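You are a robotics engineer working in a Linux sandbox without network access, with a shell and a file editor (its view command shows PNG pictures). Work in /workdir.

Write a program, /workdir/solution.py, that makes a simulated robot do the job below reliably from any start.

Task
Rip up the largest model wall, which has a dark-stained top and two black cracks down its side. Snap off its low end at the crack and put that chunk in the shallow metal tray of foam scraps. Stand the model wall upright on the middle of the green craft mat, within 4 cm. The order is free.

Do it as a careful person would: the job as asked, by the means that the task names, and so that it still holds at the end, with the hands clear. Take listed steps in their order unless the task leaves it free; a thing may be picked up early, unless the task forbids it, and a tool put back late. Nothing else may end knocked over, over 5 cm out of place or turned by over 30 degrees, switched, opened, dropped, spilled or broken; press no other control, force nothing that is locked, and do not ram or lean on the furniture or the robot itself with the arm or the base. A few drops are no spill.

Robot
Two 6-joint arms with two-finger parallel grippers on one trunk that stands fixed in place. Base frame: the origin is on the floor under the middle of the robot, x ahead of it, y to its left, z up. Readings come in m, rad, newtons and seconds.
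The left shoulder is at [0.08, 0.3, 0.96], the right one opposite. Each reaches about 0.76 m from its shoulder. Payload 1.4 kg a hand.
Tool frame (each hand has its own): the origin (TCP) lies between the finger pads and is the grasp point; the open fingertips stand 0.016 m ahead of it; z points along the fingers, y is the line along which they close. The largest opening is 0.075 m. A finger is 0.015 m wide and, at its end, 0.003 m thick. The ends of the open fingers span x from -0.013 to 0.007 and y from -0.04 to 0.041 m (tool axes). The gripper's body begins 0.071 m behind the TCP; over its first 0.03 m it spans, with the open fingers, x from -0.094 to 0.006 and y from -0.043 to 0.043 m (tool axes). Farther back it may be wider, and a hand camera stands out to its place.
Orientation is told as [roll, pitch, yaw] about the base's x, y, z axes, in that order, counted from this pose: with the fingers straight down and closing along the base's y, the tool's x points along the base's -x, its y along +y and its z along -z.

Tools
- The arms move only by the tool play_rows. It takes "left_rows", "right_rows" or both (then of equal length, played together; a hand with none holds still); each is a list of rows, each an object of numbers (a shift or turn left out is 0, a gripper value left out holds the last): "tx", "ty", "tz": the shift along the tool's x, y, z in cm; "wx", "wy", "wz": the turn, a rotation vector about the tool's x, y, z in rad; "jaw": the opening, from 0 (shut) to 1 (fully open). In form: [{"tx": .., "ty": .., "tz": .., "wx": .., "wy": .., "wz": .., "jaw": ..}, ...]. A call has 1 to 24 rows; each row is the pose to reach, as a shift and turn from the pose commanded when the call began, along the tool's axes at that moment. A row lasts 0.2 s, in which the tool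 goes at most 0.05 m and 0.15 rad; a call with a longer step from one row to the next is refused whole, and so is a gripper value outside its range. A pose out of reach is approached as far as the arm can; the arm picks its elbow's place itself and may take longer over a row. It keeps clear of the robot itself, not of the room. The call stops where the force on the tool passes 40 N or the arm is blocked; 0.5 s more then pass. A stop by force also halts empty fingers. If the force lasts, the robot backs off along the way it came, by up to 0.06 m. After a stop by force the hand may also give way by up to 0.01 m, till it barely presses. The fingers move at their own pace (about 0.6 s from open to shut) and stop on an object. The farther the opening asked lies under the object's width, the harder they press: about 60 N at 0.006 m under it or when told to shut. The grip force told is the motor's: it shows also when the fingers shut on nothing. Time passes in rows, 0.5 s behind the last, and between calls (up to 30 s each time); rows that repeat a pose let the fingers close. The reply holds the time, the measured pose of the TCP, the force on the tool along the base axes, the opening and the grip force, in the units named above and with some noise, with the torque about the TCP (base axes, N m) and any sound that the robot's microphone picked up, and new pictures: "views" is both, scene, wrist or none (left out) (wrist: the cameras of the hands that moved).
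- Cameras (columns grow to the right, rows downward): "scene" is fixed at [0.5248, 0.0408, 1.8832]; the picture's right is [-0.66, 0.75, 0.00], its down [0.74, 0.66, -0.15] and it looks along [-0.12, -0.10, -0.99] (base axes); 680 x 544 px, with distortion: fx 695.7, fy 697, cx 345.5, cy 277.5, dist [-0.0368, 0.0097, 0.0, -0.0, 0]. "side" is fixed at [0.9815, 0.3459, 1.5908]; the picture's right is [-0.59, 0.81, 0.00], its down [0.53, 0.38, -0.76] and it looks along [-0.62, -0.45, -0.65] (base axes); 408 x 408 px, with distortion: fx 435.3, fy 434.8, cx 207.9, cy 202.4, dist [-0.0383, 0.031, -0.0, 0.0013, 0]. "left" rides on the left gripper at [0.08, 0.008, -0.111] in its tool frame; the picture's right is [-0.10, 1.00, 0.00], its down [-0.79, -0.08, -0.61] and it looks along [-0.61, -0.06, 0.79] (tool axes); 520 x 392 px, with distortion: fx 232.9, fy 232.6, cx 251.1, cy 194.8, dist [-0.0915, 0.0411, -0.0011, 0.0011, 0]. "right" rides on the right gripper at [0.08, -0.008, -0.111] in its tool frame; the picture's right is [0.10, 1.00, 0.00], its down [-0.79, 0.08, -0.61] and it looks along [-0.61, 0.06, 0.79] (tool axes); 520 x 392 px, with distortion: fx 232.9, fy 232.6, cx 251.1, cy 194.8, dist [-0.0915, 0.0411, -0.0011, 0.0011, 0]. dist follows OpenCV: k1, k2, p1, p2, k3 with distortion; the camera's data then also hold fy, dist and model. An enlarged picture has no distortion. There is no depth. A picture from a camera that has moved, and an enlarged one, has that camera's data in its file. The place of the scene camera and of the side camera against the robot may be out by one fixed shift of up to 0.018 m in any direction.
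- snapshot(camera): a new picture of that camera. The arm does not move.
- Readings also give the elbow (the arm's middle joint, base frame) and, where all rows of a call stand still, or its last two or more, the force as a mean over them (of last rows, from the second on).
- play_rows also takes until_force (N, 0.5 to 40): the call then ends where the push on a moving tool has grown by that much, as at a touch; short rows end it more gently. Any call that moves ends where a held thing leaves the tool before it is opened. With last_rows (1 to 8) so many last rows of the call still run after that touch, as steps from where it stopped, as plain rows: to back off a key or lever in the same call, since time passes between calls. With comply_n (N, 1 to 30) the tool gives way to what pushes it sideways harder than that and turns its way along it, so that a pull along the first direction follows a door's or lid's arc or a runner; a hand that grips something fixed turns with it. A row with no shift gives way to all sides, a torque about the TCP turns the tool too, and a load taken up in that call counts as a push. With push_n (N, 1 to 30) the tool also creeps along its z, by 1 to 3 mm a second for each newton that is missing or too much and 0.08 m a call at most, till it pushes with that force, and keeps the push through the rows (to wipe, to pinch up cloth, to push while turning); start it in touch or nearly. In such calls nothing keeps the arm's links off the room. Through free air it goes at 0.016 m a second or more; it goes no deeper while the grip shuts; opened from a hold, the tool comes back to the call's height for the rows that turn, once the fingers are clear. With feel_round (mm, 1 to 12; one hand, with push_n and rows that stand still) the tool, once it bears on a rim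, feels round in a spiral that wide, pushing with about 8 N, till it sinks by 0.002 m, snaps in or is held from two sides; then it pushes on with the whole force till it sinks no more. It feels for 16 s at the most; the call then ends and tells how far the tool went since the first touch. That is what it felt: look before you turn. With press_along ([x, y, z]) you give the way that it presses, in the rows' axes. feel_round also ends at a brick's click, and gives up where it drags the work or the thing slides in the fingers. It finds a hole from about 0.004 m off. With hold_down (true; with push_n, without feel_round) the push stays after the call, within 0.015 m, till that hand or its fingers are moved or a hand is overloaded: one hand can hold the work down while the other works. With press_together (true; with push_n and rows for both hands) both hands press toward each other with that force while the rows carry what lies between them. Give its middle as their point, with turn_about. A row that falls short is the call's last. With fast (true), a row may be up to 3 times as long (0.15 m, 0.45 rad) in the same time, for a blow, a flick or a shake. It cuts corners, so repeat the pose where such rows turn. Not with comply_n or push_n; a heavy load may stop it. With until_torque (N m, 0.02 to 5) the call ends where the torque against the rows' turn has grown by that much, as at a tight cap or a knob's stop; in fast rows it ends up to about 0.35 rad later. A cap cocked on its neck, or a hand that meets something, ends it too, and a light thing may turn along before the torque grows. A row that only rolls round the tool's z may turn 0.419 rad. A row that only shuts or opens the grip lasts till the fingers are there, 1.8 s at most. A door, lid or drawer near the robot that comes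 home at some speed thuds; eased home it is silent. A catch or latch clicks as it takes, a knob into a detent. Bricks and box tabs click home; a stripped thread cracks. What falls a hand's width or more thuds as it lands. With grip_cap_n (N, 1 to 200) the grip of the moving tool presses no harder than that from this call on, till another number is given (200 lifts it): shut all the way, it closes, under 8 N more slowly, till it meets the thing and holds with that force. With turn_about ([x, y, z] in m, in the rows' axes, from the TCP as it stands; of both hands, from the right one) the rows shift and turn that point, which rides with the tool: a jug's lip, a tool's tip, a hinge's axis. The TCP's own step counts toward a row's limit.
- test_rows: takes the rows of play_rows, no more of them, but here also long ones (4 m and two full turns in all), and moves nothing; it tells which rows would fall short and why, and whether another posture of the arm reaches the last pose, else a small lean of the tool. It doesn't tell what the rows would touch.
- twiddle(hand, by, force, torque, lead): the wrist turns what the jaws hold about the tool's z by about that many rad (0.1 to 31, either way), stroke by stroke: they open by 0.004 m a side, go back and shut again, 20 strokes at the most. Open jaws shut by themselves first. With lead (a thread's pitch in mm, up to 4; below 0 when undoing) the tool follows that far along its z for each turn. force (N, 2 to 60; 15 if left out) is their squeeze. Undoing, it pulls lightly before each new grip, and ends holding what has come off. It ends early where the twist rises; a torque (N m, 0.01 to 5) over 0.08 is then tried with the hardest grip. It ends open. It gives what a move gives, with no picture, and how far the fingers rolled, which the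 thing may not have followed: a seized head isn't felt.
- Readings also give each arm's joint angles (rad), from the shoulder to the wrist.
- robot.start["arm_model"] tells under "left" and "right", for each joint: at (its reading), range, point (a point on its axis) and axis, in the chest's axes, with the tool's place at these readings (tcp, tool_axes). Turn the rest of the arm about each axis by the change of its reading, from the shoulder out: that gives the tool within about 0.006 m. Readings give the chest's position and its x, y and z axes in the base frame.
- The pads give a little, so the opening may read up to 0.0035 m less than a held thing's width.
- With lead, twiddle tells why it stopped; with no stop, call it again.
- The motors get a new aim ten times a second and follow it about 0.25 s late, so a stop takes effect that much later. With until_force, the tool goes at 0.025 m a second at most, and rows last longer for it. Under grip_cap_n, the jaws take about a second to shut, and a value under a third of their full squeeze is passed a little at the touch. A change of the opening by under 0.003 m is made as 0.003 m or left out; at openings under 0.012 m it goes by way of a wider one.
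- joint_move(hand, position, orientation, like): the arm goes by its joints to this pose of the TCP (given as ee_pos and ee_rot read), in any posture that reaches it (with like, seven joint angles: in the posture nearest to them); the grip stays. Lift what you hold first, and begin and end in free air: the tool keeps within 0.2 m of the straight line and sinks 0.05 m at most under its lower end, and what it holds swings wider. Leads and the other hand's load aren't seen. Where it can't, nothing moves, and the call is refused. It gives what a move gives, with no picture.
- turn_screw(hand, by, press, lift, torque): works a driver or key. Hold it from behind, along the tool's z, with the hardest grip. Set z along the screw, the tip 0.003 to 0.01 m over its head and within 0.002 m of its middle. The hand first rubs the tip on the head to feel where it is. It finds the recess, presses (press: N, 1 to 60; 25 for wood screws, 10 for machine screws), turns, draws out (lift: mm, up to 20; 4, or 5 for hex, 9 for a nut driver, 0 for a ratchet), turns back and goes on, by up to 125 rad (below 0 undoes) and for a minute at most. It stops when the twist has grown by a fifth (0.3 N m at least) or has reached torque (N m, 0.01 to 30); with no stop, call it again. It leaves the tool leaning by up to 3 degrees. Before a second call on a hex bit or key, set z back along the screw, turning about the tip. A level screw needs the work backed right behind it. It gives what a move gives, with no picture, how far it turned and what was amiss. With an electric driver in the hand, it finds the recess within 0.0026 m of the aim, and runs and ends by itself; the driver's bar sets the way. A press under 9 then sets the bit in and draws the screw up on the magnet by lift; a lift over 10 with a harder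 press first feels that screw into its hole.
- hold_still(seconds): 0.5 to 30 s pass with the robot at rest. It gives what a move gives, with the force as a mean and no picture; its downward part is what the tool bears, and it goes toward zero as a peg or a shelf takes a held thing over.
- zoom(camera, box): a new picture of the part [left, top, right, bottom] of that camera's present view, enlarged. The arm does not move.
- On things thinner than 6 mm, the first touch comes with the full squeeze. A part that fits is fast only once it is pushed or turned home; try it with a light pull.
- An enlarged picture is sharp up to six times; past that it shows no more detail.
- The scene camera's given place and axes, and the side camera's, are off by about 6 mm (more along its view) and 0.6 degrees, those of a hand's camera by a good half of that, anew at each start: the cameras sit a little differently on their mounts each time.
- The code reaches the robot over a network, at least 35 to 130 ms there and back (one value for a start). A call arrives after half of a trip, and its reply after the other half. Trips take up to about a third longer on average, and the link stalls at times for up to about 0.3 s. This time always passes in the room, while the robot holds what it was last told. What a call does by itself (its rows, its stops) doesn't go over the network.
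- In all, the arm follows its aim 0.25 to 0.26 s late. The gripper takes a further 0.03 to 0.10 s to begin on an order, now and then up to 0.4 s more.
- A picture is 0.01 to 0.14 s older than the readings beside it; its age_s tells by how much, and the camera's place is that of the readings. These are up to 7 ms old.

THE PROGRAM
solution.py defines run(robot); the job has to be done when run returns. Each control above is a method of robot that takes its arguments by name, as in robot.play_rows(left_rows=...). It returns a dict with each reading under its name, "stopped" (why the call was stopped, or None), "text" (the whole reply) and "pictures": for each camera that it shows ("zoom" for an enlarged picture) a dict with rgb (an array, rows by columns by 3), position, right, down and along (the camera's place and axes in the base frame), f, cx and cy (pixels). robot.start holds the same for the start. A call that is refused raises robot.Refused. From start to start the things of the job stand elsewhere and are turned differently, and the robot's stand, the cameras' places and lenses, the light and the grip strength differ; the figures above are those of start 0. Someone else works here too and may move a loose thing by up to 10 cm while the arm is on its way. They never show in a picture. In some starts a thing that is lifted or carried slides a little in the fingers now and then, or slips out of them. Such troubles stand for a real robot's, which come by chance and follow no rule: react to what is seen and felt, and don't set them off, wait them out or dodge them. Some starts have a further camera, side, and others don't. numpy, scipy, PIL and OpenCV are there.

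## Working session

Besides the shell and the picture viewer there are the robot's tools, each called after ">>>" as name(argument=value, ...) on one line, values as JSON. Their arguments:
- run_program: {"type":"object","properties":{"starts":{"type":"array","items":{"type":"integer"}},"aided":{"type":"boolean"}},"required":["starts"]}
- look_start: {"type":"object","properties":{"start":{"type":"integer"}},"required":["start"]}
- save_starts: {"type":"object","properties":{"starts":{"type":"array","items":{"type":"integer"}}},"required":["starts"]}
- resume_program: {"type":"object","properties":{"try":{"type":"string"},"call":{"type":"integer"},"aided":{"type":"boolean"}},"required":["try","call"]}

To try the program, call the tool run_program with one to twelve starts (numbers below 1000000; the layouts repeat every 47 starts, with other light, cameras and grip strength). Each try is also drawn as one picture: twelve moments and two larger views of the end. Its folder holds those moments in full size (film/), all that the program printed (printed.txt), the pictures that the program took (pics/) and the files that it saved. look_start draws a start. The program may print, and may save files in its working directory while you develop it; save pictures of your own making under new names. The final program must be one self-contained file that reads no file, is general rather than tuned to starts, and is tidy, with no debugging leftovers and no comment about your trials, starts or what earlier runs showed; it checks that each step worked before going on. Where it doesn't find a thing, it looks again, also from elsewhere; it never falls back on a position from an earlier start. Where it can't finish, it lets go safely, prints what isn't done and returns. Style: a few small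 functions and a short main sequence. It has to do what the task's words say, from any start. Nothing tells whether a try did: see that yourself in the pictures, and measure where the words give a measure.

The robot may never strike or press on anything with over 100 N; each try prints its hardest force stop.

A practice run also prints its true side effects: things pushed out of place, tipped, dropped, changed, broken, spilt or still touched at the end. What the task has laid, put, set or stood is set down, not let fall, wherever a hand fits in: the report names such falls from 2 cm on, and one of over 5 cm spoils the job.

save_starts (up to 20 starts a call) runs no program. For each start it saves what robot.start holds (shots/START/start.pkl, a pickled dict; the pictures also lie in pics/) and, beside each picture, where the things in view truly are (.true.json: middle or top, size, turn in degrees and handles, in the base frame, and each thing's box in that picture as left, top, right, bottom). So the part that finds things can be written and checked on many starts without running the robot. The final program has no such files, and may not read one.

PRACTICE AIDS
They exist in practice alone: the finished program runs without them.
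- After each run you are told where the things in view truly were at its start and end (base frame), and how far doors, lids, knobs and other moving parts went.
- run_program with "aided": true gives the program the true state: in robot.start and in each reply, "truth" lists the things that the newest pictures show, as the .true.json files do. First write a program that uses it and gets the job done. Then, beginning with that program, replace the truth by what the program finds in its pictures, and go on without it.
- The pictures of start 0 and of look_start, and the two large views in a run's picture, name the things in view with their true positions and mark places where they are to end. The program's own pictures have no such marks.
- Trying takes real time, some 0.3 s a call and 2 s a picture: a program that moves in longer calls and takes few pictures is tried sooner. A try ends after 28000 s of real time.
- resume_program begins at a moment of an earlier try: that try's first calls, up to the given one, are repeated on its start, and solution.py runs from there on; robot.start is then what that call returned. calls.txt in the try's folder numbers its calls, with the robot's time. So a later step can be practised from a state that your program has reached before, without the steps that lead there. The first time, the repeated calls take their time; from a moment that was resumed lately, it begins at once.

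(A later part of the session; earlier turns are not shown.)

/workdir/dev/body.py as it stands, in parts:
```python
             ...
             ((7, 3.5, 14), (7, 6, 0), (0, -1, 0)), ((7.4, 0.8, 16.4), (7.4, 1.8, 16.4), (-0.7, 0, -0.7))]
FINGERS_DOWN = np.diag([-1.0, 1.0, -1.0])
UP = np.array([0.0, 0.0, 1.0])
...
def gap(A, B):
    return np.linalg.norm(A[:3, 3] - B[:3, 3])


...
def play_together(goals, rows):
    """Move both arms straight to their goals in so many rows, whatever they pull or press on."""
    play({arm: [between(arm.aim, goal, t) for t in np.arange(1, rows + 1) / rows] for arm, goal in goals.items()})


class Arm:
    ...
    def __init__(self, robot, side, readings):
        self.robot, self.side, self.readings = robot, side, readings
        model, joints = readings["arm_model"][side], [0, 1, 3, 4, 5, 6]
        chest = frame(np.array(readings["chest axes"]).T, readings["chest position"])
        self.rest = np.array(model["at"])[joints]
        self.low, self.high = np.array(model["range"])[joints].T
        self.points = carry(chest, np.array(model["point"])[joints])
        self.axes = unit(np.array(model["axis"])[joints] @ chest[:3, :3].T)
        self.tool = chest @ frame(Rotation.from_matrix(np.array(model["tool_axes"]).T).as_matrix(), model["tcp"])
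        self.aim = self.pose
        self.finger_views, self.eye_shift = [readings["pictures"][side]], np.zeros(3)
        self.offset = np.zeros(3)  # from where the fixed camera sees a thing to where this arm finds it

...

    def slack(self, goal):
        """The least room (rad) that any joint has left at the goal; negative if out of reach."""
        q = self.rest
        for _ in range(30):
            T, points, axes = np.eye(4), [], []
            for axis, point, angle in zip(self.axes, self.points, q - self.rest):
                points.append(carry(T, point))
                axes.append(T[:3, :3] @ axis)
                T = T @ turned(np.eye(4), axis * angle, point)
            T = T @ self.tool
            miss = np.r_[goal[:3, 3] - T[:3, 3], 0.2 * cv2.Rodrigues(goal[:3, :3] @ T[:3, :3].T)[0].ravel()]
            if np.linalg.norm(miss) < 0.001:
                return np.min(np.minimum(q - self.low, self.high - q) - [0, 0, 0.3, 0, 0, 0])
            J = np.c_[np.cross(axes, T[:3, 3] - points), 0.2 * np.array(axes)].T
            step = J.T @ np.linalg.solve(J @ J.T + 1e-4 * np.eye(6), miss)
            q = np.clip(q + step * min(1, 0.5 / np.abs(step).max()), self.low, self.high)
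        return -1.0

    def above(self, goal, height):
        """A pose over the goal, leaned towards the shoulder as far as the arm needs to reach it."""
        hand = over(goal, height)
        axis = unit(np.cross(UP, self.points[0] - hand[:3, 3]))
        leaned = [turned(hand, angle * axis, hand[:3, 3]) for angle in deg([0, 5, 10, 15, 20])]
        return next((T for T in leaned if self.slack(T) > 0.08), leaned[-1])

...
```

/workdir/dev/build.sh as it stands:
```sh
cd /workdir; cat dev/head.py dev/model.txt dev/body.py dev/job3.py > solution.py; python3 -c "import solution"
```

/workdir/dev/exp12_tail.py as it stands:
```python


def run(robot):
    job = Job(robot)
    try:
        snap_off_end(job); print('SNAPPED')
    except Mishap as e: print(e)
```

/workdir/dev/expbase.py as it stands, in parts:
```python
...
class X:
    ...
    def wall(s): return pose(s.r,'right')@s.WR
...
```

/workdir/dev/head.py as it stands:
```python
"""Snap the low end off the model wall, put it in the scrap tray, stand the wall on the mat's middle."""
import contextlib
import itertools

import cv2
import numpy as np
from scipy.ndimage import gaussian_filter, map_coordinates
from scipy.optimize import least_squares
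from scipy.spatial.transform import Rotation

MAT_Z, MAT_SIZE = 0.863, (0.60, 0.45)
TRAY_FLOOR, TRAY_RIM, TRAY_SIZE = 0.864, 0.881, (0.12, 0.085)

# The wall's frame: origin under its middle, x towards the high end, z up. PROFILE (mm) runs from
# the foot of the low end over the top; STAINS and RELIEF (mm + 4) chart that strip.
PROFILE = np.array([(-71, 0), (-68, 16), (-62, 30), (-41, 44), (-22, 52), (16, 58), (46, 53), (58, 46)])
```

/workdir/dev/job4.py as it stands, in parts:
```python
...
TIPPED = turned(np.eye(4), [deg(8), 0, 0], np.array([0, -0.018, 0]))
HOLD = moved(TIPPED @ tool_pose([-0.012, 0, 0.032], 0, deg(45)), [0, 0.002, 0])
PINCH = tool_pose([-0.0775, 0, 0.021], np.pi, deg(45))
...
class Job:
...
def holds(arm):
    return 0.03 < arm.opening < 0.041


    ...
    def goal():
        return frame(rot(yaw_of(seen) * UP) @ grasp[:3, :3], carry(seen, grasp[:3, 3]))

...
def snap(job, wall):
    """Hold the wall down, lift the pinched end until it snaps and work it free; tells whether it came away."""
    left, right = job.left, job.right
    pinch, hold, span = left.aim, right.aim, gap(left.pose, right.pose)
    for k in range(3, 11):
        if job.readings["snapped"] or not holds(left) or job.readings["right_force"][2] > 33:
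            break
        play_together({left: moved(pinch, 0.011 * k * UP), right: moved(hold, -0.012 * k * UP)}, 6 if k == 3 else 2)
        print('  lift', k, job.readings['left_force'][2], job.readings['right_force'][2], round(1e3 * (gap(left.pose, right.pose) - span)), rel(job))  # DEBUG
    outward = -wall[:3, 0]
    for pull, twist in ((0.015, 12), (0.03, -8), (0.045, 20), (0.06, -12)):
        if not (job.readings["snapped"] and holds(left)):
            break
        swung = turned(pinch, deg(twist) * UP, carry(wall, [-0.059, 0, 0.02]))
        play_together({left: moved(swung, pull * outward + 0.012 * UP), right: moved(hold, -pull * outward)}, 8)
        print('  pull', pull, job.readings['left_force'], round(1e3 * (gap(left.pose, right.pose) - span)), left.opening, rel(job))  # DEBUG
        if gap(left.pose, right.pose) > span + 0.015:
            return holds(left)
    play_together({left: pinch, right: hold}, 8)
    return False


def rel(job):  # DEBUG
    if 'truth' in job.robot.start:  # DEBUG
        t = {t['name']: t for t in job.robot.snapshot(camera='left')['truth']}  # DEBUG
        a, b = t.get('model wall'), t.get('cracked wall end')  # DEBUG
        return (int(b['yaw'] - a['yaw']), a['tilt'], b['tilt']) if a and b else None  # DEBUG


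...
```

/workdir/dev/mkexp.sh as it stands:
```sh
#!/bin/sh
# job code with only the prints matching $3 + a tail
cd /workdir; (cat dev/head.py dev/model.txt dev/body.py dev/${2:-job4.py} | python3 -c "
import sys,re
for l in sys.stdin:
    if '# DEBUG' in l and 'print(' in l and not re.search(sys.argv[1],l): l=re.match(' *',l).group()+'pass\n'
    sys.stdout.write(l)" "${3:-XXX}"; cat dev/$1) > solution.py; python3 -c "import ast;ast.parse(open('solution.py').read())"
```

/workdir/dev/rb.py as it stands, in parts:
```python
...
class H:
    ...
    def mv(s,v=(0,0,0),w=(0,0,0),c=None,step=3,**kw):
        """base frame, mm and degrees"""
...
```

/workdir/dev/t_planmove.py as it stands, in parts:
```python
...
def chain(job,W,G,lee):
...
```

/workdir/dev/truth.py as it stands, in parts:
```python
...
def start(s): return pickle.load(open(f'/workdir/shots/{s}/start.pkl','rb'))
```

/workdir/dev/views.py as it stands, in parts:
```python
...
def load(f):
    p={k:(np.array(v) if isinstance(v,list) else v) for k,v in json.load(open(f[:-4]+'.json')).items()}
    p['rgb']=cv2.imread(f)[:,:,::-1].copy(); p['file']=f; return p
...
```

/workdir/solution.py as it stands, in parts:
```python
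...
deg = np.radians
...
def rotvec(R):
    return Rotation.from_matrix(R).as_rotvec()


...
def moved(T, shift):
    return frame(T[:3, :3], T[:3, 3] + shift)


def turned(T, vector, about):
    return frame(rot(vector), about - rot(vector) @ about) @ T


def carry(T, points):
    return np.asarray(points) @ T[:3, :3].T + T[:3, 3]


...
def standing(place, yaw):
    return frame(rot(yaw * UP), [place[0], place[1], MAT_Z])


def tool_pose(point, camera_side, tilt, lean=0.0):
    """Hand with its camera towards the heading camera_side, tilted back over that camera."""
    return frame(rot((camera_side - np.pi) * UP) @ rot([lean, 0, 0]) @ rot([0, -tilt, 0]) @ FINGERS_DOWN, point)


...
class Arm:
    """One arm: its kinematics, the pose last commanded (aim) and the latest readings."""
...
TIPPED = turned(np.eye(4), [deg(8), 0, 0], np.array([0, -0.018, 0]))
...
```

>>> run_program(starts=[7,0,1,3], aided=true)

```text
start 7: the program ran to its end; ended at 81 s after 70 calls; force stops 1, the hardest at 44 N; side effects: wall is still touched; wall/end is still touched; picture: runs/050_start7/film.png
truly, at the start (base frame, m): cracked wall end middle [0.607, -0.113, 0.88], turned -168.0 degrees; scrap tray middle [0.585, 0.242, 0.871], turned 6.0 degrees; model wall middle [0.544, -0.125, 0.895], turned -168.0 degrees; middle of the craft mat top [0.662, -0.154, 0.863], turned 90.0 degrees; dryer heat switch middle [0.581, -0.324, 0.902], slid to 0.01 (shut 0.0, open 0.02); red paint brush middle [0.459, -0.132, 0.867], turned 91.0 degrees; black paint bottle middle [0.5, 0.35, 0.909], turned 65.0 degrees; lid middle [0.5, 0.35, 0.953], turned 65.0 degrees; white paint bottle middle [0.508, 0.408, 0.909], turned 77.0 degrees; lid middle [0.508, 0.408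, 0.953], turned 77.0 degrees; foam offcut middle [0.549, 0.248, 0.869], turned -84.0 degrees; grey paint bottle middle [0.5, 0.466, 0.909], turned 89.0 degrees; hair dryer middle [0.637, -0.369, 0.9], turned 6.0 degrees; lid middle [0.5, 0.466, 0.953], turned 89.0 degrees; foam offcut middle [0.557, 0.219, 0.869], turned -84.0 degrees; umber paint bottle middle [0.508, 0.524, 0.909], turned 101.0 degrees
truly, at the end (base frame, m): cracked wall end middle [0.528, 0.043, 0.915], turned -89.0 degrees; scrap tray middle [0.585, 0.242, 0.871], turned 6.0 degrees; model wall middle [0.528, -0.022, 0.908], turned -89.0 degrees; middle of the craft mat top [0.662, -0.153, 0.863], turned 90.0 degrees; long palette middle [0.543, 0.084, 0.864], turned 90.0 degrees; square palette middle [0.598, 0.012, 0.864], turned 90.0 degrees; foam offcut middle [0.48, 0.132, 0.861], turned 140.0 degrees; red paint brush middle [0.459, -0.132, 0.867], turned 91.0 degrees; rinse tin middle [0.678, 0.065, 0.901], turned 90.0 degrees; foam offcut middle [0.557, 0.219, 0.869], turned -84.0 degrees; foam offcut middle [0.549, 0.248, 0.869], turned -84.0 degrees; craft mat middle [0.662, -0.153, 0.861], turned 90.0 degrees; foam offcut middle [0.626, 0.235, 0.869], turned -84.0 degrees; blue mop brush middle [0.786, -0.11, 0.868], turned 94.0 degrees; black paint bottle middle [0.5, 0.35, 0.909], turned 65.0 degrees; wash pot middle [0.75, 0.25, 0.883], turned 90.0 degrees
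truly, parts that move: dryer heat switch slides from 0 (shut) to 20 (open) mm: 10 at the start, 10 to 10 on the way, 10 at the end; dryer speed switch slides from 0 (shut) to 20 (open) mm: 0 at the start, 0 to 0 on the way, 0 at the end
  lift 3 -7.3 12.4 -3 (0, 5, 5)
  lift 4 -8.9 15.6 -3 (0, 6, 6)
  lift 5 -10.3 19.5 -3 (1, 7, 6)
  lift 6 -12.0 21.2 -4 (0, 8, 8)
  lift 7 -14.4 23.3 -5 (0, 10, 9)
   !! 81.0 ['left', 'right'] ['stopped in row 2 (right hand): the force on the tool passed its limit at 44 N (the readings are from after the stop); the commanded pose is now the measured one']
the arm was stopped: stopped in row 2 (right hand): the force on the tool passed its limit at 44 N (the readings are from after the stop); the commanded pose is now the measured one

start 0: the program ran to its end; ended at 93 s after 76 calls; force stops 0; side effects: wall/end is still touched; picture: runs/050_start0/film.png
truly, at the start (base frame, m): cracked wall end middle [0.461, -0.107, 0.881], turned -20.0 degrees; scrap tray middle [0.518, 0.143, 0.871], turned 83.0 degrees; model wall middle [0.521, -0.131, 0.896], turned -20.0 degrees; middle of the craft mat top [0.612, -0.254, 0.863], turned 90.0 degrees; red paint brush middle [0.409, -0.232, 0.867], turned 91.0 degrees; black paint bottle middle [0.45, 0.25, 0.909], turned 65.0 degrees; white paint bottle middle [0.458, 0.308, 0.909], turned 77.0 degrees; grey paint bottle middle [0.45, 0.366, 0.909], turned 89.0 degrees; lid middle [0.45, 0.25, 0.953], turned 65.0 degrees; lid middle [0.458, 0.308, 0.953], turned 77.0 degrees; lid middle [0.45, 0.366, 0.953], turned 89.0 degrees; umber paint bottle middle [0.458, 0.424, 0.909], turned 101.0 degrees; lid middle [0.458, 0.424, 0.953], turned 101.0 degrees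; ochre paint bottle middle [0.45, 0.482, 0.909], turned 113.0 degrees; lid middle [0.45, 0.482, 0.953], turned 113.0 degrees; foam offcut middle [0.534, 0.181, 0.869], turned -7.0 degrees
truly, at the end (base frame, m): cracked wall end middle [0.461, -0.062, 0.882], turned -75.0 degrees; scrap tray middle [0.518, 0.143, 0.871], turned 83.0 degrees; model wall middle [0.464, -0.151, 0.895], turned -87.0 degrees; middle of the craft mat top [0.612, -0.254, 0.863], turned 90.0 degrees; long palette middle [0.493, -0.016, 0.864], turned 90.0 degrees; foam offcut middle [0.43, 0.032, 0.861], turned 140.0 degrees; red paint brush middle [0.409, -0.232, 0.867], turned 91.0 degrees; square palette middle [0.548, -0.092, 0.864], turned 89.0 degrees; foam offcut middle [0.504, 0.109, 0.869], turned -7.0 degrees; rinse tin middle [0.628, -0.035, 0.901], turned 90.0 degrees; foam offcut middle [0.534, 0.111, 0.869], turned -7.0 degrees; craft mat middle [0.612, -0.254, 0.861], turned 90.0 degrees; foam offcut middle [0.534, 0.181, 0.869], turned -7.0 degrees; blue mop brush middle [0.736, -0.21, 0.868], turned 94.0 degrees; dryer heat switch middle [0.531, -0.424, 0.902], slid to 0.01 (shut 0.0, open 0.02); black paint bottle middle [0.45, 0.25, 0.909], turned 65.0 degrees
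truly, parts that move: dryer heat switch slides from 0 (shut) to 20 (open) mm: 10 at the start, 10 to 10 on the way, 10 at the end; dryer speed switch slides from 0 (shut) to 20 (open) mm: 0 at the start, 0 to 0 on the way, 0 at the end
   !! resync left [-0.001  0.001 -0.026] [-0.5, 0.3, -2.6]
  lift 3 -5.5 16.6 0 (0, 8, 8)
  lift 4 -9.0 19.1 1 (0, 9, 9)
  lift 5 -9.4 22.0 0 (0, 10, 10)
   !! 89.3 ['left', 'right'] ['heard: pop']
  lift 6 -5.1 25.6 7 (3, 9, 8)
  pull 0.015 [4.8, -1.6, 0.4] 25 0.036 (12, 7, 7)
SNAPPED

start 1: the program ran to its end; ended at 79 s after 63 calls; force stops 1, the hardest at 42 N; side effects: wall is still touched; wall/end is still touched; picture: runs/050_start1/film.png
truly, at the start (base frame, m): cracked wall end middle [0.592, -0.066, 0.88], turned -105.0 degrees; scrap tray middle [0.488, 0.176, 0.871], turned 7.0 degrees; model wall middle [0.575, -0.128, 0.895], turned -105.0 degrees; middle of the craft mat top [0.612, -0.204, 0.863], turned 90.0 degrees; red paint brush middle [0.409, -0.182, 0.867], turned 91.0 degrees; black paint bottle middle [0.45, 0.3, 0.909], turned 65.0 degrees; lid middle [0.45, 0.3, 0.953], turned 65.0 degrees; white paint bottle middle [0.458, 0.358, 0.909], turned 77.0 degrees; lid middle [0.458, 0.358, 0.953], turned 77.0 degrees; grey paint bottle middle [0.45, 0.416, 0.909], turned 89.0 degrees; foam offcut middle [0.452, 0.181, 0.869], turned -82.0 degrees; dryer speed switch middle [0.537, -0.426, 0.91], slid to 0.0 (shut 0.0, open 0.02); lid middle [0.45, 0.416, 0.953], turned 89.0 degrees; foam offcut middle [0.461, 0.153, 0.869], turned -83.0 degrees; umber paint bottle middle [0.458, 0.474, 0.909], turned 101.0 degrees; craft mat middle [0.612, -0.204, 0.861], turned 90.0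 degrees
truly, at the end (base frame, m): cracked wall end middle [0.475, -0.011, 0.898], turned -86.0 degrees; scrap tray middle [0.488, 0.176, 0.871], turned 7.0 degrees; model wall middle [0.47, -0.077, 0.9], turned -87.0 degrees; middle of the craft mat top [0.612, -0.203, 0.863], turned 90.0 degrees; long palette middle [0.493, 0.034, 0.864], turned 90.0 degrees; square palette middle [0.547, -0.038, 0.864], turned 90.0 degrees; foam offcut middle [0.43, 0.082, 0.861], turned 140.0 degrees; red paint brush middle [0.409, -0.182, 0.867], turned 91.0 degrees; foam offcut middle [0.461, 0.153, 0.869], turned -83.0 degrees; rinse tin middle [0.628, 0.015, 0.901], turned 90.0 degrees; foam offcut middle [0.529, 0.17, 0.869], turned -83.0 degrees; foam offcut middle [0.452, 0.181, 0.869], turned -82.0 degrees; craft mat middle [0.612, -0.203, 0.861], turned 90.0 degrees; blue mop brush middle [0.736, -0.16, 0.868], turned 94.0 degrees; black paint bottle middle [0.45, 0.3, 0.909], turned 65.0 degrees; wash pot middle [0.7, 0.2, 0.883], turned 90.0 degrees
truly, parts that move: dryer speed switch slides from 0 (shut) to 20 (open) mm: 0 at the start, 0 to 0 on the way, 0 at the end; dryer heat switch slides from 0 (shut) to 20 (open) mm: 10 at the start, 10 to 10 on the way, 10 at the end
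  lift 3 -7.6 14.0 0 (0, 9, 9)
  lift 4 -8.9 16.2 1 (0, 10, 9)
  lift 5 -11.9 19.1 2 (0, 10, 10)
  lift 6 -13.0 24.0 2 (1, 10, 10)
   !! 78.5 ['left', 'right'] ['heard: pop', 'stopped in row 2 (right hand): the force on the tool passed its limit at 42 N (the readings are from after the stop); the commanded pose is now the measured one']
the arm was stopped: stopped in row 2 (right hand): the force on the tool passed its limit at 42 N (the readings are from after the stop); the commanded pose is now the measured one

start 3: the program ran to its end; ended at 86 s after 70 calls; force stops 0; side effects: wall/end is still touched; picture: runs/050_start3/film.png
truly, at the start (base frame, m): cracked wall end middle [0.448, -0.134, 0.882], turned -8.0 degrees; scrap tray middle [0.485, 0.156, 0.871], turned -179.0 degrees; model wall middle [0.512, -0.144, 0.896], turned -8.0 degrees; middle of the craft mat top [0.562, -0.254, 0.863], turned 90.0 degrees; red paint brush middle [0.359, -0.232, 0.867], turned 91.0 degrees; dryer heat switch middle [0.481, -0.424, 0.902], slid to 0.01 (shut 0.0, open 0.02); lid middle [0.4, 0.482, 0.953], turned 113.0 degrees; craft mat middle [0.562, -0.254, 0.861], turned 90.0 degrees; lid middle [0.408, 0.424, 0.953], turned 101.0 degrees; lid middle [0.4, 0.366, 0.953], turned 89.0 degrees; dryer speed switch middle [0.487, -0.476, 0.91], slid to 0.0 (shut 0.0, open 0.02); ochre paint bottle middle [0.4, 0.482, 0.909], turned 113.0 degrees; umber paint bottle middle [0.408, 0.424, 0.909], turned 101.0 degrees; grey paint bottle middle [0.4, 0.366, 0.909], turned 89.0 degrees; lid middle [0.408, 0.308, 0.953], turned 77.0 degrees; square palette middle [0.498, -0.088, 0.864], turned 90.0 degrees
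truly, at the end (base frame, m): cracked wall end middle [0.431, -0.075, 0.881], turned -77.0 degrees; scrap tray middle [0.485, 0.156, 0.871], turned -179.0 degrees; model wall middle [0.431, -0.159, 0.895], turned -89.0 degrees; middle of the craft mat top [0.562, -0.254, 0.863], turned 90.0 degrees; long palette middle [0.443, -0.016, 0.864], turned 90.0 degrees; square palette middle [0.498, -0.09, 0.864], turned 89.0 degrees; red paint brush middle [0.359, -0.232, 0.867], turned 91.0 degrees; foam offcut middle [0.38, 0.032, 0.861], turned 140.0 degrees; rinse tin middle [0.578, -0.035, 0.901], turned 90.0 degrees; craft mat middle [0.562, -0.254, 0.861], turned 90.0 degrees; foam offcut middle [0.521, 0.146, 0.869], turned 91.0 degrees; foam offcut middle [0.445, 0.167, 0.869], turned 91.0 degrees; foam offcut middle [0.515, 0.176, 0.869], turned 91.0 degrees; blue mop brush middle [0.686, -0.21, 0.868], turned 94.0 degrees; dryer heat switch middle [0.481, -0.424, 0.902], slid to 0.01 (shut 0.0, open 0.02); wash pot middle [0.65, 0.15, 0.883], turned 90.0 degrees
truly, parts that move: dryer heat switch slides from 0 (shut) to 20 (open) mm: 10 at the start, 10 to 10 on the way, 10 at the end; dryer speed switch slides from 0 (shut) to 20 (open) mm: 0 at the start, 0 to 0 on the way, 0 at the end
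   !! resync left [-0.001 -0.001 -0.025] [3.0, -3.7, -1.3]
  lift 3 -9.3 17.5 0 (1, 6, 5)
   !! 83.0 ['left', 'right'] ['heard: pop']
  lift 4 -3.9 17.5 1 (2, 5, 5)
  pull 0.015 [7.8, -5.9, -0.4] 19 0.0362 (11, 6, 4)
SNAPPED
```

```bash
cd /workdir && cat dev/rb.py - > solution.py <<'E'
import pickle
def run(robot):
    r=H(robot,'right'); l=H(robot,'left'); log=[]
    for v,w in (((0,0,-50),(0,0,0)),((40,0,0),(0,0,0)),((0,40,0),(0,0,0)),((0,0,0),(0,0,14)),((0,0,0),(0,14,0)),((-30,-30,-30),(-6,-8,-8))):
        for sgn in (1,-1):
            for h,s in ((r,1),(l,-1 if v[2]==0 else -.5)):
                h.mv(sgn*s*np.array(v),sgn*s*np.array(w),step=8)
            log.append((l.aim,r.aim,{k:x for k,x in l.r.items() if k not in('pictures','truth')}))
    print(l.r['text'][:1500])
    pickle.dump((log,{k:x for k,x in robot.start.items() if k not in('pictures','truth')}),open('k.pkl','wb'))
E
```

```text
(no output)
```

>>> resume_program(try="045_start7", call=51)

```text
start 7: the program ran to its end; ended at 103 s after 24 calls; force stops 0; side effects: wall is still touched; wall/end is still touched; picture: runs/051_start7/film.png
truly, at the start (base frame, m): cracked wall end middle [0.607, -0.113, 0.88], turned -168.0 degrees; scrap tray middle [0.585, 0.242, 0.871], turned 6.0 degrees; model wall middle [0.544, -0.125, 0.895], turned -168.0 degrees; middle of the craft mat top [0.662, -0.154, 0.863], turned 90.0 degrees; dryer heat switch middle [0.581, -0.324, 0.902], slid to 0.01 (shut 0.0, open 0.02); red paint brush middle [0.459, -0.132, 0.867], turned 91.0 degrees; black paint bottle middle [0.5, 0.35, 0.909], turned 65.0 degrees; lid middle [0.5, 0.35, 0.953], turned 65.0 degrees; white paint bottle middle [0.508, 0.408, 0.909], turned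 77.0 degrees; lid middle [0.508, 0.408, 0.953], turned 77.0 degrees; foam offcut middle [0.549, 0.248, 0.869], turned -84.0 degrees; grey paint bottle middle [0.5, 0.466, 0.909], turned 89.0 degrees; hair dryer middle [0.637, -0.369, 0.9], turned 6.0 degrees; lid middle [0.5, 0.466, 0.953], turned 89.0 degrees; foam offcut middle [0.557, 0.219, 0.869], turned -84.0 degrees; umber paint bottle middle [0.508, 0.524, 0.909], turned 101.0 degrees
truly, at the end (base frame, m): cracked wall end middle [0.503, 0.018, 0.886], turned -88.0 degrees; scrap tray middle [0.585, 0.242, 0.871], turned 6.0 degrees; model wall middle [0.505, -0.046, 0.902], turned -88.0 degrees; middle of the craft mat top [0.662, -0.154, 0.863], turned 90.0 degrees; long palette middle [0.543, 0.084, 0.864], turned 90.0 degrees; square palette middle [0.598, 0.012, 0.864], turned 90.0 degrees; red paint brush middle [0.459, -0.132, 0.867], turned 91.0 degrees; foam offcut middle [0.48, 0.132, 0.861], turned 140.0 degrees; rinse tin middle [0.678, 0.065, 0.901], turned 90.0 degrees; foam offcut middle [0.557, 0.219, 0.869], turned -84.0 degrees; craft mat middle [0.662, -0.154, 0.861], turned 90.0 degrees; foam offcut middle [0.549, 0.248, 0.869], turned -84.0 degrees; foam offcut middle [0.626, 0.235, 0.869], turned -84.0 degrees; blue mop brush middle [0.786, -0.11, 0.868], turned 94.0 degrees; dryer heat switch middle [0.581, -0.324, 0.902], slid to 0.01 (shut 0.0, open 0.02); black paint bottle middle [0.5, 0.35, 0.909], turned 65.0 degrees
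truly, parts that move: dryer heat switch slides from 0 (shut) to 20 (open) mm: 10 at the start, 10 to 10 on the way, 10 at the end
time_s: 103.4
left_ee_pos: [0.5044, 0.0314, 0.8861]
left_ee_rot: [-0.07, -0.852, -1.497]
left_force: [8.0, -1.1, 0.1]
left_moment: [0.08, 0.17, -0.05]
left_gripper_width: 0.0364
left_finger_force: 55.2
left_joint angles: [0.367, 0.784, 0.0, 1.225, 0.761, 0.782, -1.007]
left_elbow: [0.253, 0.226, 1.1472]
right_ee_pos: [0.5039, -0.0196, 0.9021]
right_ee_rot: [-0.201, -0.763, 1.737]
right_force: [-2.2, -1.1, 0.5]
right_moment: [-0.08, -0.12, -0.02]
right_gripper_width: 0.0364
right_finger_force: 56.1
right_joint angles: [0.431, 0.677, 0.0, 1.332, 0.649, 0.927, -1.059]
right_elbow: [0.229, -0.222, 1.1661]
left joints allow a turn about the tool's z of: [1.047, -3.142]
chest position: [-0.0001, 0.0001, 0.9601]
chest axes: [[1.0, 0.0, 0.0], [0.0, 1.0, 0.0], [0.0, 0.0, 1.0]]
```

```bash
cd /workdir && sh dev/build.sh; cat > dev/t_k.py <<'E'
import pickle,sys,numpy as np
sys.path.insert(0,'/workdir')
import solution as S, cv2
log,start=pickle.load(open('/workdir/runs/051_start7/k.pkl','rb'))
start['pictures']={'left':None,'right':None}
np.set_printoptions(precision=2,suppress=True,linewidth=150)
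for i,side in enumerate(('left','right')):
    arm=S.Arm(None,side,start)
    def fk(q):
        T,points,axes=np.eye(4),[],[]
        for axis,point,angle in zip(arm.axes,arm.points,q-arm.rest):
            points.append(S.carry(T,point)); axes.append(T[:3,:3]@axis); T=T@S.turned(np.eye(4),axis*angle,point)
        T=T@arm.tool
        return T,np.c_[np.cross(axes,T[:3,3]-points),np.array(axes)].T
    def ik(G,q):
        for _ in range(50):
            T,J=fk(q); q=q+np.linalg.solve(J,np.r_[G[:3,3]-T[:3,3],S.rotvec(G[:3,:3]@T[:3,:3].T)])*.7
        return q
    D,TT=[],[]
    for row in log:
        r=row[2]; q=np.array(r[side+'_joint angles'])[[0,1,3,4,5,6]]
        T,J=fk(q); arm.readings=r
        qa=ik(row[i],q); qm=ik(arm.pose,q)
        D.append(qa-qm); TT.append(-J.T@np.r_[r[side+'_force'],r[side+'_moment']])
    D,TT=np.array(D),np.array(TT)
    for j in range(6):
        p=np.polyfit(D[:,j],TT[:,j],1); print(side,j,'k %.1f off %.2f rms %.2f range %.2f'%(p[0],p[1],np.std(TT[:,j]-np.polyval(p,D[:,j])),np.ptp(TT[:,j])))
    K=np.array([np.polyfit(D[:,j],TT[:,j],1)[0] for j in range(6)])
    C=J@np.diag(1/K)@J.T
    print(C[:3]*1e3); print(np.degrees(C[3:]))
    print(np.linalg.inv(C)[:,2]*.08)
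E
python3 dev/t_k.py
```

```text
left 0 k 77.3 off -0.06 rms 1.19 range 9.55
left 1 k 22.9 off -0.77 rms 1.31 range 4.69
left 2 k 97.7 off -0.01 rms 0.78 range 6.73
left 3 k 3.9 off -0.19 rms 1.52 range 4.88
left 4 k 5.4 off -0.08 rms 0.42 range 1.83
left 5 k 8.6 off 0.00 rms 0.26 range 2.97
[[ 13.27  -0.73   3.81  -6.86 -61.56   5.74]
 [ -0.73   6.93  -3.93  27.59  12.51  13.95]
 [  3.81  -3.93  13.67 -27.97 -31.1   -5.64]]
[[-0.39  1.58 -1.6  10.39  2.95  3.45]
 [-3.53  0.72 -1.78  2.95 20.52  1.99]
 [ 0.33  0.8  -0.32  3.45  1.99  5.02]]
[146.54 -29.92  52.9   18.22  30.75 -26.15]
right 0 k 76.7 off 0.22 rms 0.56 range 8.20
right 1 k 66.9 off 0.51 rms 0.78 range 6.40
right 2 k 82.7 off 0.28 rms 0.63 range 5.71
right 3 k 6.0 off -0.21 rms 0.82 range 2.77
right 4 k 10.8 off 0.12 rms 0.21 range 1.65
right 5 k 10.3 off -0.08 rms 0.14 range 3.09
[[  9.03   0.48   3.69   7.61 -38.83  -4.71]
 [  0.48   5.57   2.66  16.45 -10.68  11.38]
 [  3.69   2.66   6.73  15.41 -22.07   3.07]]
[[ 0.44  0.94  0.88  5.4  -2.28  1.64]
 [-2.22 -0.61 -1.26 -2.28 12.59 -1.86]
 [-0.27  0.65  0.18  1.64 -1.86  4.69]]
[104.44  31.31  55.81 -17.24  24.72  15.37]
```

```bash
cd /workdir && cat > dev/t_k2.py <<'E'
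import pickle,sys,numpy as np
sys.path.insert(0,'/workdir')
import solution as S, cv2
log,start=pickle.load(open('/workdir/runs/051_start7/k.pkl','rb'))
start['pictures']={'left':None,'right':None}
np.set_printoptions(precision=2,suppress=True,linewidth=150)
K=np.array([80,80,80,10,10,10.])
print(start['arm_model']['left']['range'])
for mat in ((.662,-.154),(.662,-.254),(.562,-.154),(.562,-.254)):
  W=S.standing(np.r_[mat,0]+S.SPOT,S.SPOT_YAW)
  for side,G in (('left',W@S.TIPPED@S.PINCH),('right',W@S.moved(S.TIPPED@S.tool_pose([-.015,0,.032],0,S.deg(45)),[0,.002,0]))):
    arm=S.Arm(None,side,start)
    def fk(q):
        T,points,axes=np.eye(4),[],[]
        for axis,point,angle in zip(arm.axes,arm.points,q-arm.rest):
            points.append(S.carry(T,point)); axes.append(T[:3,:3]@axis); T=T@S.turned(np.eye(4),axis*angle,point)
        T=T@arm.tool
        return T,np.c_[np.cross(axes,T[:3,3]-points),np.array(axes)].T
    q=np.array(start[side+'_joint angles'])[[0,1,3,4,5,6]]
    for _ in range(50):
        T,J=fk(q); q=q+np.linalg.solve(J,np.r_[G[:3,3]-T[:3,3],S.rotvec(G[:3,:3]@T[:3,:3].T)])*.3
    C=J@np.diag(1/K)@J.T; s=1 if side=='left' else -1
    print(mat,side,'q',q)
    for f in ((0,0,20),(0,8,20),(-6,8,20)):
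        dq=J.T@np.r_[s*np.array(f),0,0,0]/K; A=fk(q+dq)[0]
        print('   ',f,'dq',dq,'move',((A-T)[:3,3]*1e3).round(),np.degrees(S.rotvec(A[:3,:3]@T[:3,:3].T)).round())
    print('    straight 80mm:',np.linalg.solve(C[:3,:3],[0,0,s*.08]), np.linalg.solve(C,[0,0,s*.04,0,0,0]))
E
python3 dev/t_k2.py
```

```text
[[-2.58309, 3.01942], [-1.53589, 2.05949], [0.0, 0.0], [0.03491, 3.05433], [-1.53589, 1.53589], [0.03491, 3.10669], [-2.05949, 2.05949]]
(0.662, -0.154) left q [ 0.42  0.69  1.38  0.55  0.94 -1.  ]
    (0, 0, 20) dq [ 0.   -0.13 -0.08 -0.19 -0.12 -0.01] move [ 37. -36. 130.] [-14. -19.  -5.]
    (0, 8, 20) dq [-0.05 -0.12 -0.07 -0.12 -0.02 -0.01] move [ 50.   3. 108.] [ -7. -17.   1.]
    (-6, 8, 20) dq [-0.02 -0.12 -0.05 -0.   -0.07  0.01] move [15. -5. 84.] [-7. -7. -1.]
    straight 80mm: [-11.07  11.85  23.49] [ 38.43 -10.05  24.8    7.14   9.9   -6.1 ]
(0.662, -0.154) right q [ 0.38  0.7   1.31  0.69  0.89 -1.13]
    (0, 0, 20) dq [0.   0.12 0.08 0.16 0.13 0.01] move [-61. -47. -95.] [-15.  17.  -3.]
    (0, 8, 20) dq [-0.05  0.13  0.09  0.22  0.24  0.01] move [ -64.  -87. -103.] [-21.  19.  -6.]
    (-6, 8, 20) dq [-0.06  0.12  0.07  0.1   0.29 -0.01] move [-22. -92. -98.] [-21.  10.  -8.]
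    straight 80mm: [  9.41  10.5  -22.44] [-51.56 -10.78 -28.66   8.08 -12.71  -8.55]
(0.662, -0.254) left q [ 0.6   0.89  1.06  0.58  1.03 -0.82]
    (0, 0, 20) dq [ 0.   -0.14 -0.09 -0.22 -0.09 -0.01] move [ 33. -40. 158.] [-17. -20.  -4.]
    (0, 8, 20) dq [-0.05 -0.14 -0.08 -0.13 -0.   -0.01] move [ 51.  -0. 130.] [-11. -17.   2.]
    (-6, 8, 20) dq [-0.02 -0.13 -0.06 -0.02 -0.07  0.01] move [ 13. -11. 106.] [-10.  -8.  -1.]
    straight 80mm: [-9.58 11.68 19.49] [ 67.45 -37.58  30.5   14.36  15.29  -8.45]
(0.662, -0.254) right q [ 0.17  0.64  1.4   0.84  0.81 -1.39]
    (0, 0, 20) dq [0.   0.11 0.07 0.1  0.16 0.01] move [-53. -34. -81.] [-12.  15.  -2.]
    (0, 8, 20) dq [-0.05  0.11  0.08  0.13  0.28  0.01] move [-54. -73. -87.] [-18.  17.  -5.]
    (-6, 8, 20) dq [-0.06  0.11  0.06  0.    0.3  -0.01] move [-12. -78. -82.] [-18.   7.  -6.]
    straight 80mm: [  9.25   9.32 -24.89] [-46.82   3.01 -28.44   4.18 -12.32  -8.89]
(0.562, -0.154) left q [ 0.53  0.36  1.91  0.29  0.99 -0.89]
    (0, 0, 20) dq [ 0.   -0.11 -0.08 -0.21 -0.1  -0.01] move [ 42. -43. 114.] [-15. -18.  -5.]
    (0, 8, 20) dq [-0.04 -0.1  -0.07 -0.12 -0.01 -0.01] move [ 49. -10.  87.] [ -8. -15.   1.]
    (-6, 8, 20) dq [-0.01 -0.1  -0.05 -0.02 -0.07  0.01] move [ 13. -14.  64.] [-8. -6. -1.]
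    straight 80mm: [-15.43  21.06  35.88] [15.59 -3.17 28.05  5.77  5.4  -3.2 ]
(0.562, -0.154) right q [ 0.48  0.35  1.87  0.42  0.93 -1.01]
    (0, 0, 20) dq [0.   0.1  0.08 0.18 0.12 0.01] move [-61. -53. -77.] [-16.  16.  -3.]
    (0, 8, 20) dq [-0.04  0.11  0.1   0.26  0.22  0.01] move [-69. -89. -85.] [-23.  19.  -6.]
    (-6, 8, 20) dq [-0.05  0.1   0.07  0.15  0.28 -0.01] move [-27. -89. -81.] [-22.  10.  -8.]
    straight 80mm: [ 13.22  18.85 -33.91] [-20.95  -3.41 -28.73   6.    -6.36  -4.26]
(0.562, -0.254) left q [ 0.73  0.55  1.64  0.28  1.11 -0.7 ]
    (0, 0, 20) dq [ 0.   -0.12 -0.09 -0.24 -0.08 -0.01] move [ 37. -49. 142.] [-19. -18.  -4.]
    (0, 8, 20) dq [-0.04 -0.12 -0.07 -0.13  0.01 -0.01] move [ 48. -15. 108.] [-12. -15.   2.]
    (-6, 8, 20) dq [-0.01 -0.11 -0.05 -0.04 -0.07  0.01] move [ 11. -21.  86.] [-10.  -6.  -2.]
    straight 80mm: [-12.25  18.91  27.99] [ 19.32 -12.66  24.04   7.33   5.48  -2.83]
(0.562, -0.254) right q [ 0.22  0.27  1.95  0.61  0.83 -1.33]
    (0, 0, 20) dq [0.   0.09 0.07 0.12 0.15 0.01] move [-53. -36. -62.] [-12.  14.  -2.]
    (0, 8, 20) dq [-0.04  0.09  0.08  0.15  0.27  0.01] move [-56. -68. -69.] [-19.  16.  -5.]
    (-6, 8, 20) dq [-0.05  0.09  0.06  0.03  0.3  -0.01] move [-14. -70. -63.] [-19.   6.  -6.]
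    straight 80mm: [ 13.8   17.78 -38.9 ] [-20.55   4.86 -30.91   3.73  -6.86  -5.02]
```

```bash
cd /workdir
python3 - <<'E'
p='/workdir/dev/body.py'; s=open(p).read()
old=s[s.index("    def slack(self, goal):"):s.index("    def above(self")]
new='''    def chain(self, q):
        """The tool's pose and its Jacobian at these joint angles."""
        T, points, axes = np.eye(4), [], []
        for axis, point, angle in zip(self.axes, self.points, q - self.rest):
            points.append(carry(T, point))
            axes.append(T[:3, :3] @ axis)
            T = T @ turned(np.eye(4), axis * angle, point)
        T = T @ self.tool
        return T, np.c_[np.cross(axes, T[:3, 3] - points), axes].T

    def slack(self, goal):
        """The least room (rad) that any joint has left at the goal; negative if out of reach."""
        q, weight = self.rest, np.diag([1, 1, 1, 0.2, 0.2, 0.2])
        for _ in range(30):
            T, J = self.chain(q)
            miss = weight @ np.r_[goal[:3, 3] - T[:3, 3], cv2.Rodrigues(goal[:3, :3] @ T[:3, :3].T)[0].ravel()]
            if np.linalg.norm(miss) < 0.001:
                return np.min(np.minimum(q - self.low, self.high - q) - [0, 0, 0.3, 0, 0, 0])
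            J = weight @ J
            step = J.T @ np.linalg.solve(J @ J.T + 1e-4 * np.eye(6), miss)
            q = np.clip(q + step * min(1, 0.5 / np.abs(step).max()), self.low, self.high)
        return -1.0

    def loaded(self, force, torque):
        """The aim at which the soft joints, held where they are now, put that force and torque on the work."""
        q = np.array(self.readings[self.side + "_joint angles"])[JOINTS]
        T, J = self.chain(q)
        return self.chain(q + J.T @ np.r_[force, torque] / STIFFNESS)[0] @ np.linalg.inv(T) @ self.aim

'''
s=s.replace(old,new)
s=s.replace('''        model, joints = readings["arm_model"][side], [0, 1, 3, 4, 5, 6]''','''        model = readings["arm_model"][side]''').replace("[joints]","[JOINTS]")
open(p,'w').write(s)
p='/workdir/dev/head.py'; s=open(p).read()
s=s.replace("FINGERS_DOWN =","# The joints that move, and their stiffness (N m / rad).\nJOINTS, STIFFNESS = [0, 1, 3, 4, 5, 6], np.array([80, 80, 80, 10, 10, 10])\nFINGERS_DOWN =",1)
open(p,'w').write(s)
p='/workdir/dev/job4.py'; s=open(p).read()
s=s.replace("tool_pose([-0.012, 0, 0.032], 0, deg(45))","tool_pose([-0.015, 0, 0.031], 0, deg(45))")
old=s[s.index("    for k in range(3, 11):"):s.index("    outward = -wall[:3, 0]")]
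new='''    outward, nose_down = -wall[:3, 0], -wall[:3, 1]
    loads = [{left: left.loaded(f * (UP + 0.35 * outward), 0.026 * f * nose_down),
              right: right.loaded(-f * (1.2 * UP + 0.35 * outward), 0.02 * f * nose_down)} for f in range(6, 34, 3)]
    for k, load in enumerate(loads):
        if job.readings["snapped"] or not holds(left):
            break
        play_together(load, 3)
        print('  lift', 6 + 3 * k, np.round(job.readings['left_force']).astype(int), np.round(job.readings['right_force']).astype(int), round(1e3 * (gap(left.pose, right.pose) - span)), rel(job))  # DEBUG
'''
s=s.replace(old,new).replace("    outward = -wall[:3, 0]\n","")
open(p,'w').write(s)
E
sh dev/mkexp.sh exp12_tail.py job4.py "'  lift|'  pull|!!"
```

```text
(no output)
```

>>> run_program(starts=[7,0,1], aided=true)

```text
start 7: the program crashed; ended at 0 s after 0 calls; force stops 0; side effects: none; picture: runs/052_start7/film.png
truly, at the start (base frame, m): cracked wall end middle [0.607, -0.113, 0.88], turned -168.0 degrees; scrap tray middle [0.585, 0.242, 0.871], turned 6.0 degrees; model wall middle [0.544, -0.125, 0.895], turned -168.0 degrees; middle of the craft mat top [0.662, -0.154, 0.863], turned 90.0 degrees; dryer heat switch middle [0.581, -0.324, 0.902], slid to 0.01 (shut 0.0, open 0.02); red paint brush middle [0.459, -0.132, 0.867], turned 91.0 degrees; black paint bottle middle [0.5, 0.35, 0.909], turned 65.0 degrees; lid middle [0.5, 0.35, 0.953], turned 65.0 degrees; white paint bottle middle [0.508, 0.408, 0.909], turned 77.0 degrees; lid middle [0.508, 0.408, 0.953], turned 77.0 degrees; foam offcut middle [0.549, 0.248, 0.869], turned -84.0 degrees; grey paint bottle middle [0.5, 0.466, 0.909], turned 89.0 degrees; hair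 dryer middle [0.637, -0.369, 0.9], turned 6.0 degrees; lid middle [0.5, 0.466, 0.953], turned 89.0 degrees; foam offcut middle [0.557, 0.219, 0.869], turned -84.0 degrees; umber paint bottle middle [0.508, 0.524, 0.909], turned 101.0 degrees
truly, at the end (base frame, m): cracked wall end middle [0.607, -0.113, 0.88], turned -168.0 degrees; scrap tray middle [0.585, 0.242, 0.871], turned 6.0 degrees; model wall middle [0.544, -0.125, 0.895], turned -168.0 degrees; middle of the craft mat top [0.662, -0.154, 0.863], turned 90.0 degrees; dryer heat switch middle [0.581, -0.324, 0.902], slid to 0.01 (shut 0.0, open 0.02); red paint brush middle [0.459, -0.132, 0.867], turned 91.0 degrees; black paint bottle middle [0.5, 0.35, 0.909], turned 65.0 degrees; lid middle [0.5, 0.35, 0.953], turned 65.0 degrees; white paint bottle middle [0.508, 0.408, 0.909], turned 77.0 degrees; lid middle [0.508, 0.408, 0.953], turned 77.0 degrees; foam offcut middle [0.549, 0.248, 0.869], turned -84.0 degrees; grey paint bottle middle [0.5, 0.466, 0.909], turned 89.0 degrees; hair dryer middle [0.637, -0.369, 0.9], turned 6.0 degrees; lid middle [0.5, 0.466, 0.953], turned 89.0 degrees; foam offcut middle [0.557, 0.219, 0.869], turned -84.0 degrees; umber paint bottle middle [0.508, 0.524, 0.909], turned 101.0 degrees
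truly, parts that move: dryer heat switch slides from 0 (shut) to 20 (open) mm: 10 at the start, 10 to 10 on the way, 10 at the end
Traceback (most recent call last):
  File "solution.py", line 756, in run
    job = Job(robot)
  File "solution.py", line 486, in __init__
    self.arms = self.right, self.left = Arm(robot, "right", self.readings), Arm(robot, "left", self.readings)
                                        ~~~^^^^^^^^^^^^^^^^^^^^^^^^^^^^^^^
  File "solution.py", line 347, in __init__
    self.rest = np.array(model["at"])[JOINTS]
                                      ^^^^^^
NameError: name 'JOINTS' is not defined

start 0: the program crashed; ended at 0 s after 0 calls; force stops 0; side effects: none; picture: runs/052_start0/film.png
truly, at the start (base frame, m): cracked wall end middle [0.461, -0.107, 0.881], turned -20.0 degrees; scrap tray middle [0.518, 0.143, 0.871], turned 83.0 degrees; model wall middle [0.521, -0.131, 0.896], turned -20.0 degrees; middle of the craft mat top [0.612, -0.254, 0.863], turned 90.0 degrees; red paint brush middle [0.409, -0.232, 0.867], turned 91.0 degrees; black paint bottle middle [0.45, 0.25, 0.909], turned 65.0 degrees; white paint bottle middle [0.458, 0.308, 0.909], turned 77.0 degrees; grey paint bottle middle [0.45, 0.366, 0.909], turned 89.0 degrees; lid middle [0.45, 0.25, 0.953], turned 65.0 degrees; lid middle [0.458, 0.308, 0.953], turned 77.0 degrees; lid middle [0.45, 0.366, 0.953], turned 89.0 degrees; umber paint bottle middle [0.458, 0.424, 0.909], turned 101.0 degrees; lid middle [0.458, 0.424, 0.953], turned 101.0 degrees; ochre paint bottle middle [0.45, 0.482, 0.909], turned 113.0 degrees; lid middle [0.45, 0.482, 0.953], turned 113.0 degrees; foam offcut middle [0.534, 0.181, 0.869], turned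 -7.0 degrees
truly, at the end (base frame, m): cracked wall end middle [0.461, -0.107, 0.881], turned -20.0 degrees; scrap tray middle [0.518, 0.143, 0.871], turned 83.0 degrees; model wall middle [0.521, -0.131, 0.896], turned -20.0 degrees; middle of the craft mat top [0.612, -0.254, 0.863], turned 90.0 degrees; red paint brush middle [0.409, -0.232, 0.867], turned 91.0 degrees; black paint bottle middle [0.45, 0.25, 0.909], turned 65.0 degrees; white paint bottle middle [0.458, 0.308, 0.909], turned 77.0 degrees; grey paint bottle middle [0.45, 0.366, 0.909], turned 89.0 degrees; lid middle [0.45, 0.25, 0.953], turned 65.0 degrees; lid middle [0.458, 0.308, 0.953], turned 77.0 degrees; lid middle [0.45, 0.366, 0.953], turned 89.0 degrees; umber paint bottle middle [0.458, 0.424, 0.909], turned 101.0 degrees; lid middle [0.458, 0.424, 0.953], turned 101.0 degrees; ochre paint bottle middle [0.45, 0.482, 0.909], turned 113.0 degrees; lid middle [0.45, 0.482, 0.953], turned 113.0 degrees; foam offcut middle [0.534, 0.181, 0.869], turned -7.0 degrees
Traceback (most recent call last):
  File "solution.py", line 756, in run
    job = Job(robot)
  File "solution.py", line 486, in __init__
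    self.arms = self.right, self.left = Arm(robot, "right", self.readings), Arm(robot, "left", self.readings)
                                        ~~~^^^^^^^^^^^^^^^^^^^^^^^^^^^^^^^
  File "solution.py", line 347, in __init__
    self.rest = np.array(model["at"])[JOINTS]
                                      ^^^^^^
NameError: name 'JOINTS' is not defined

start 1: the program crashed; ended at 0 s after 0 calls; force stops 0; side effects: none; picture: runs/052_start1/film.png
truly, at the start (base frame, m): cracked wall end middle [0.592, -0.066, 0.88], turned -105.0 degrees; scrap tray middle [0.488, 0.176, 0.871], turned 7.0 degrees; model wall middle [0.575, -0.128, 0.895], turned -105.0 degrees; middle of the craft mat top [0.612, -0.204, 0.863], turned 90.0 degrees; red paint brush middle [0.409, -0.182, 0.867], turned 91.0 degrees; black paint bottle middle [0.45, 0.3, 0.909], turned 65.0 degrees; lid middle [0.45, 0.3, 0.953], turned 65.0 degrees; white paint bottle middle [0.458, 0.358, 0.909], turned 77.0 degrees; lid middle [0.458, 0.358, 0.953], turned 77.0 degrees; grey paint bottle middle [0.45, 0.416, 0.909], turned 89.0 degrees; foam offcut middle [0.452, 0.181, 0.869], turned -82.0 degrees; dryer speed switch middle [0.537, -0.426, 0.91], slid to 0.0 (shut 0.0, open 0.02); lid middle [0.45, 0.416, 0.953], turned 89.0 degrees; foam offcut middle [0.461, 0.153, 0.869], turned -83.0 degrees; umber paint bottle middle [0.458, 0.474, 0.909], turned 101.0 degrees; craft mat middle [0.612, -0.204, 0.861], turned 90.0 degrees
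truly, at the end (base frame, m): cracked wall end middle [0.592, -0.066, 0.88], turned -105.0 degrees; scrap tray middle [0.488, 0.176, 0.871], turned 7.0 degrees; model wall middle [0.575, -0.128, 0.895], turned -105.0 degrees; middle of the craft mat top [0.612, -0.204, 0.863], turned 90.0 degrees; red paint brush middle [0.409, -0.182, 0.867], turned 91.0 degrees; black paint bottle middle [0.45, 0.3, 0.909], turned 65.0 degrees; lid middle [0.45, 0.3, 0.953], turned 65.0 degrees; white paint bottle middle [0.458, 0.358, 0.909], turned 77.0 degrees; lid middle [0.458, 0.358, 0.953], turned 77.0 degrees; grey paint bottle middle [0.45, 0.416, 0.909], turned 89.0 degrees; foam offcut middle [0.452, 0.181, 0.869], turned -82.0 degrees; dryer speed switch middle [0.537, -0.426, 0.91], slid to 0.0 (shut 0.0, open 0.02); lid middle [0.45, 0.416, 0.953], turned 89.0 degrees; foam offcut middle [0.461, 0.153, 0.869], turned -83.0 degrees; umber paint bottle middle [0.458, 0.474, 0.909], turned 101.0 degrees; craft mat middle [0.612, -0.204, 0.861], turned 90.0 degrees
truly, parts that move: dryer speed switch slides from 0 (shut) to 20 (open) mm: 0 at the start, 0 to 0 on the way, 0 at the end
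Traceback (most recent call last):
  File "solution.py", line 756, in run
    job = Job(robot)
  File "solution.py", line 486, in __init__
    self.arms = self.right, self.left = Arm(robot, "right", self.readings), Arm(robot, "left", self.readings)
                                        ~~~^^^^^^^^^^^^^^^^^^^^^^^^^^^^^^^
  File "solution.py", line 347, in __init__
    self.rest = np.array(model["at"])[JOINTS]
                                      ^^^^^^
NameError: name 'JOINTS' is not defined
```

```bash
cd /workdir && python3 - <<'E'
p='/workdir/dev/body.py'; s=open(p).read()
s=s.replace("FINGERS_DOWN =","# The joints that move, and their stiffness (N m / rad).\nJOINTS, STIFFNESS = [0, 1, 3, 4, 5, 6], np.array([80, 80, 80, 10, 10, 10])\nFINGERS_DOWN =",1)
open(p,'w').write(s)
E
cat > dev/lint.py <<'E'
"""undefined globals / unused top-level names in solution.py"""
import builtins, dis, runpy, sys, types, re
src=open('/workdir/solution.py').read()
g=runpy.run_path('/workdir/solution.py')
used=set()
def walk(c):
    for i in dis.get_instructions(c):
        if i.opname in('LOAD_GLOBAL','LOAD_NAME'):
            used.add(i.argval)
            if i.argval not in g and not hasattr(builtins,i.argval) and not i.argval.startswith('__') and c.co_name[0].islower(): print('UNDEFINED',i.argval,'in',c.co_name)
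    for k in c.co_consts:
        if isinstance(k,types.CodeType): walk(k)
walk(compile(src,'s','exec'))
if len(sys.argv)>1: print('unused:',[k for k in g if k not in used and not k.startswith('__') and k!='run'])
E
echo 'python3 dev/lint.py' >> dev/mkexp.sh
sh dev/mkexp.sh exp12_tail.py job4.py "'  lift|'  pull|!!"; grep -c JOINTS solution.py
```

```text
6
```

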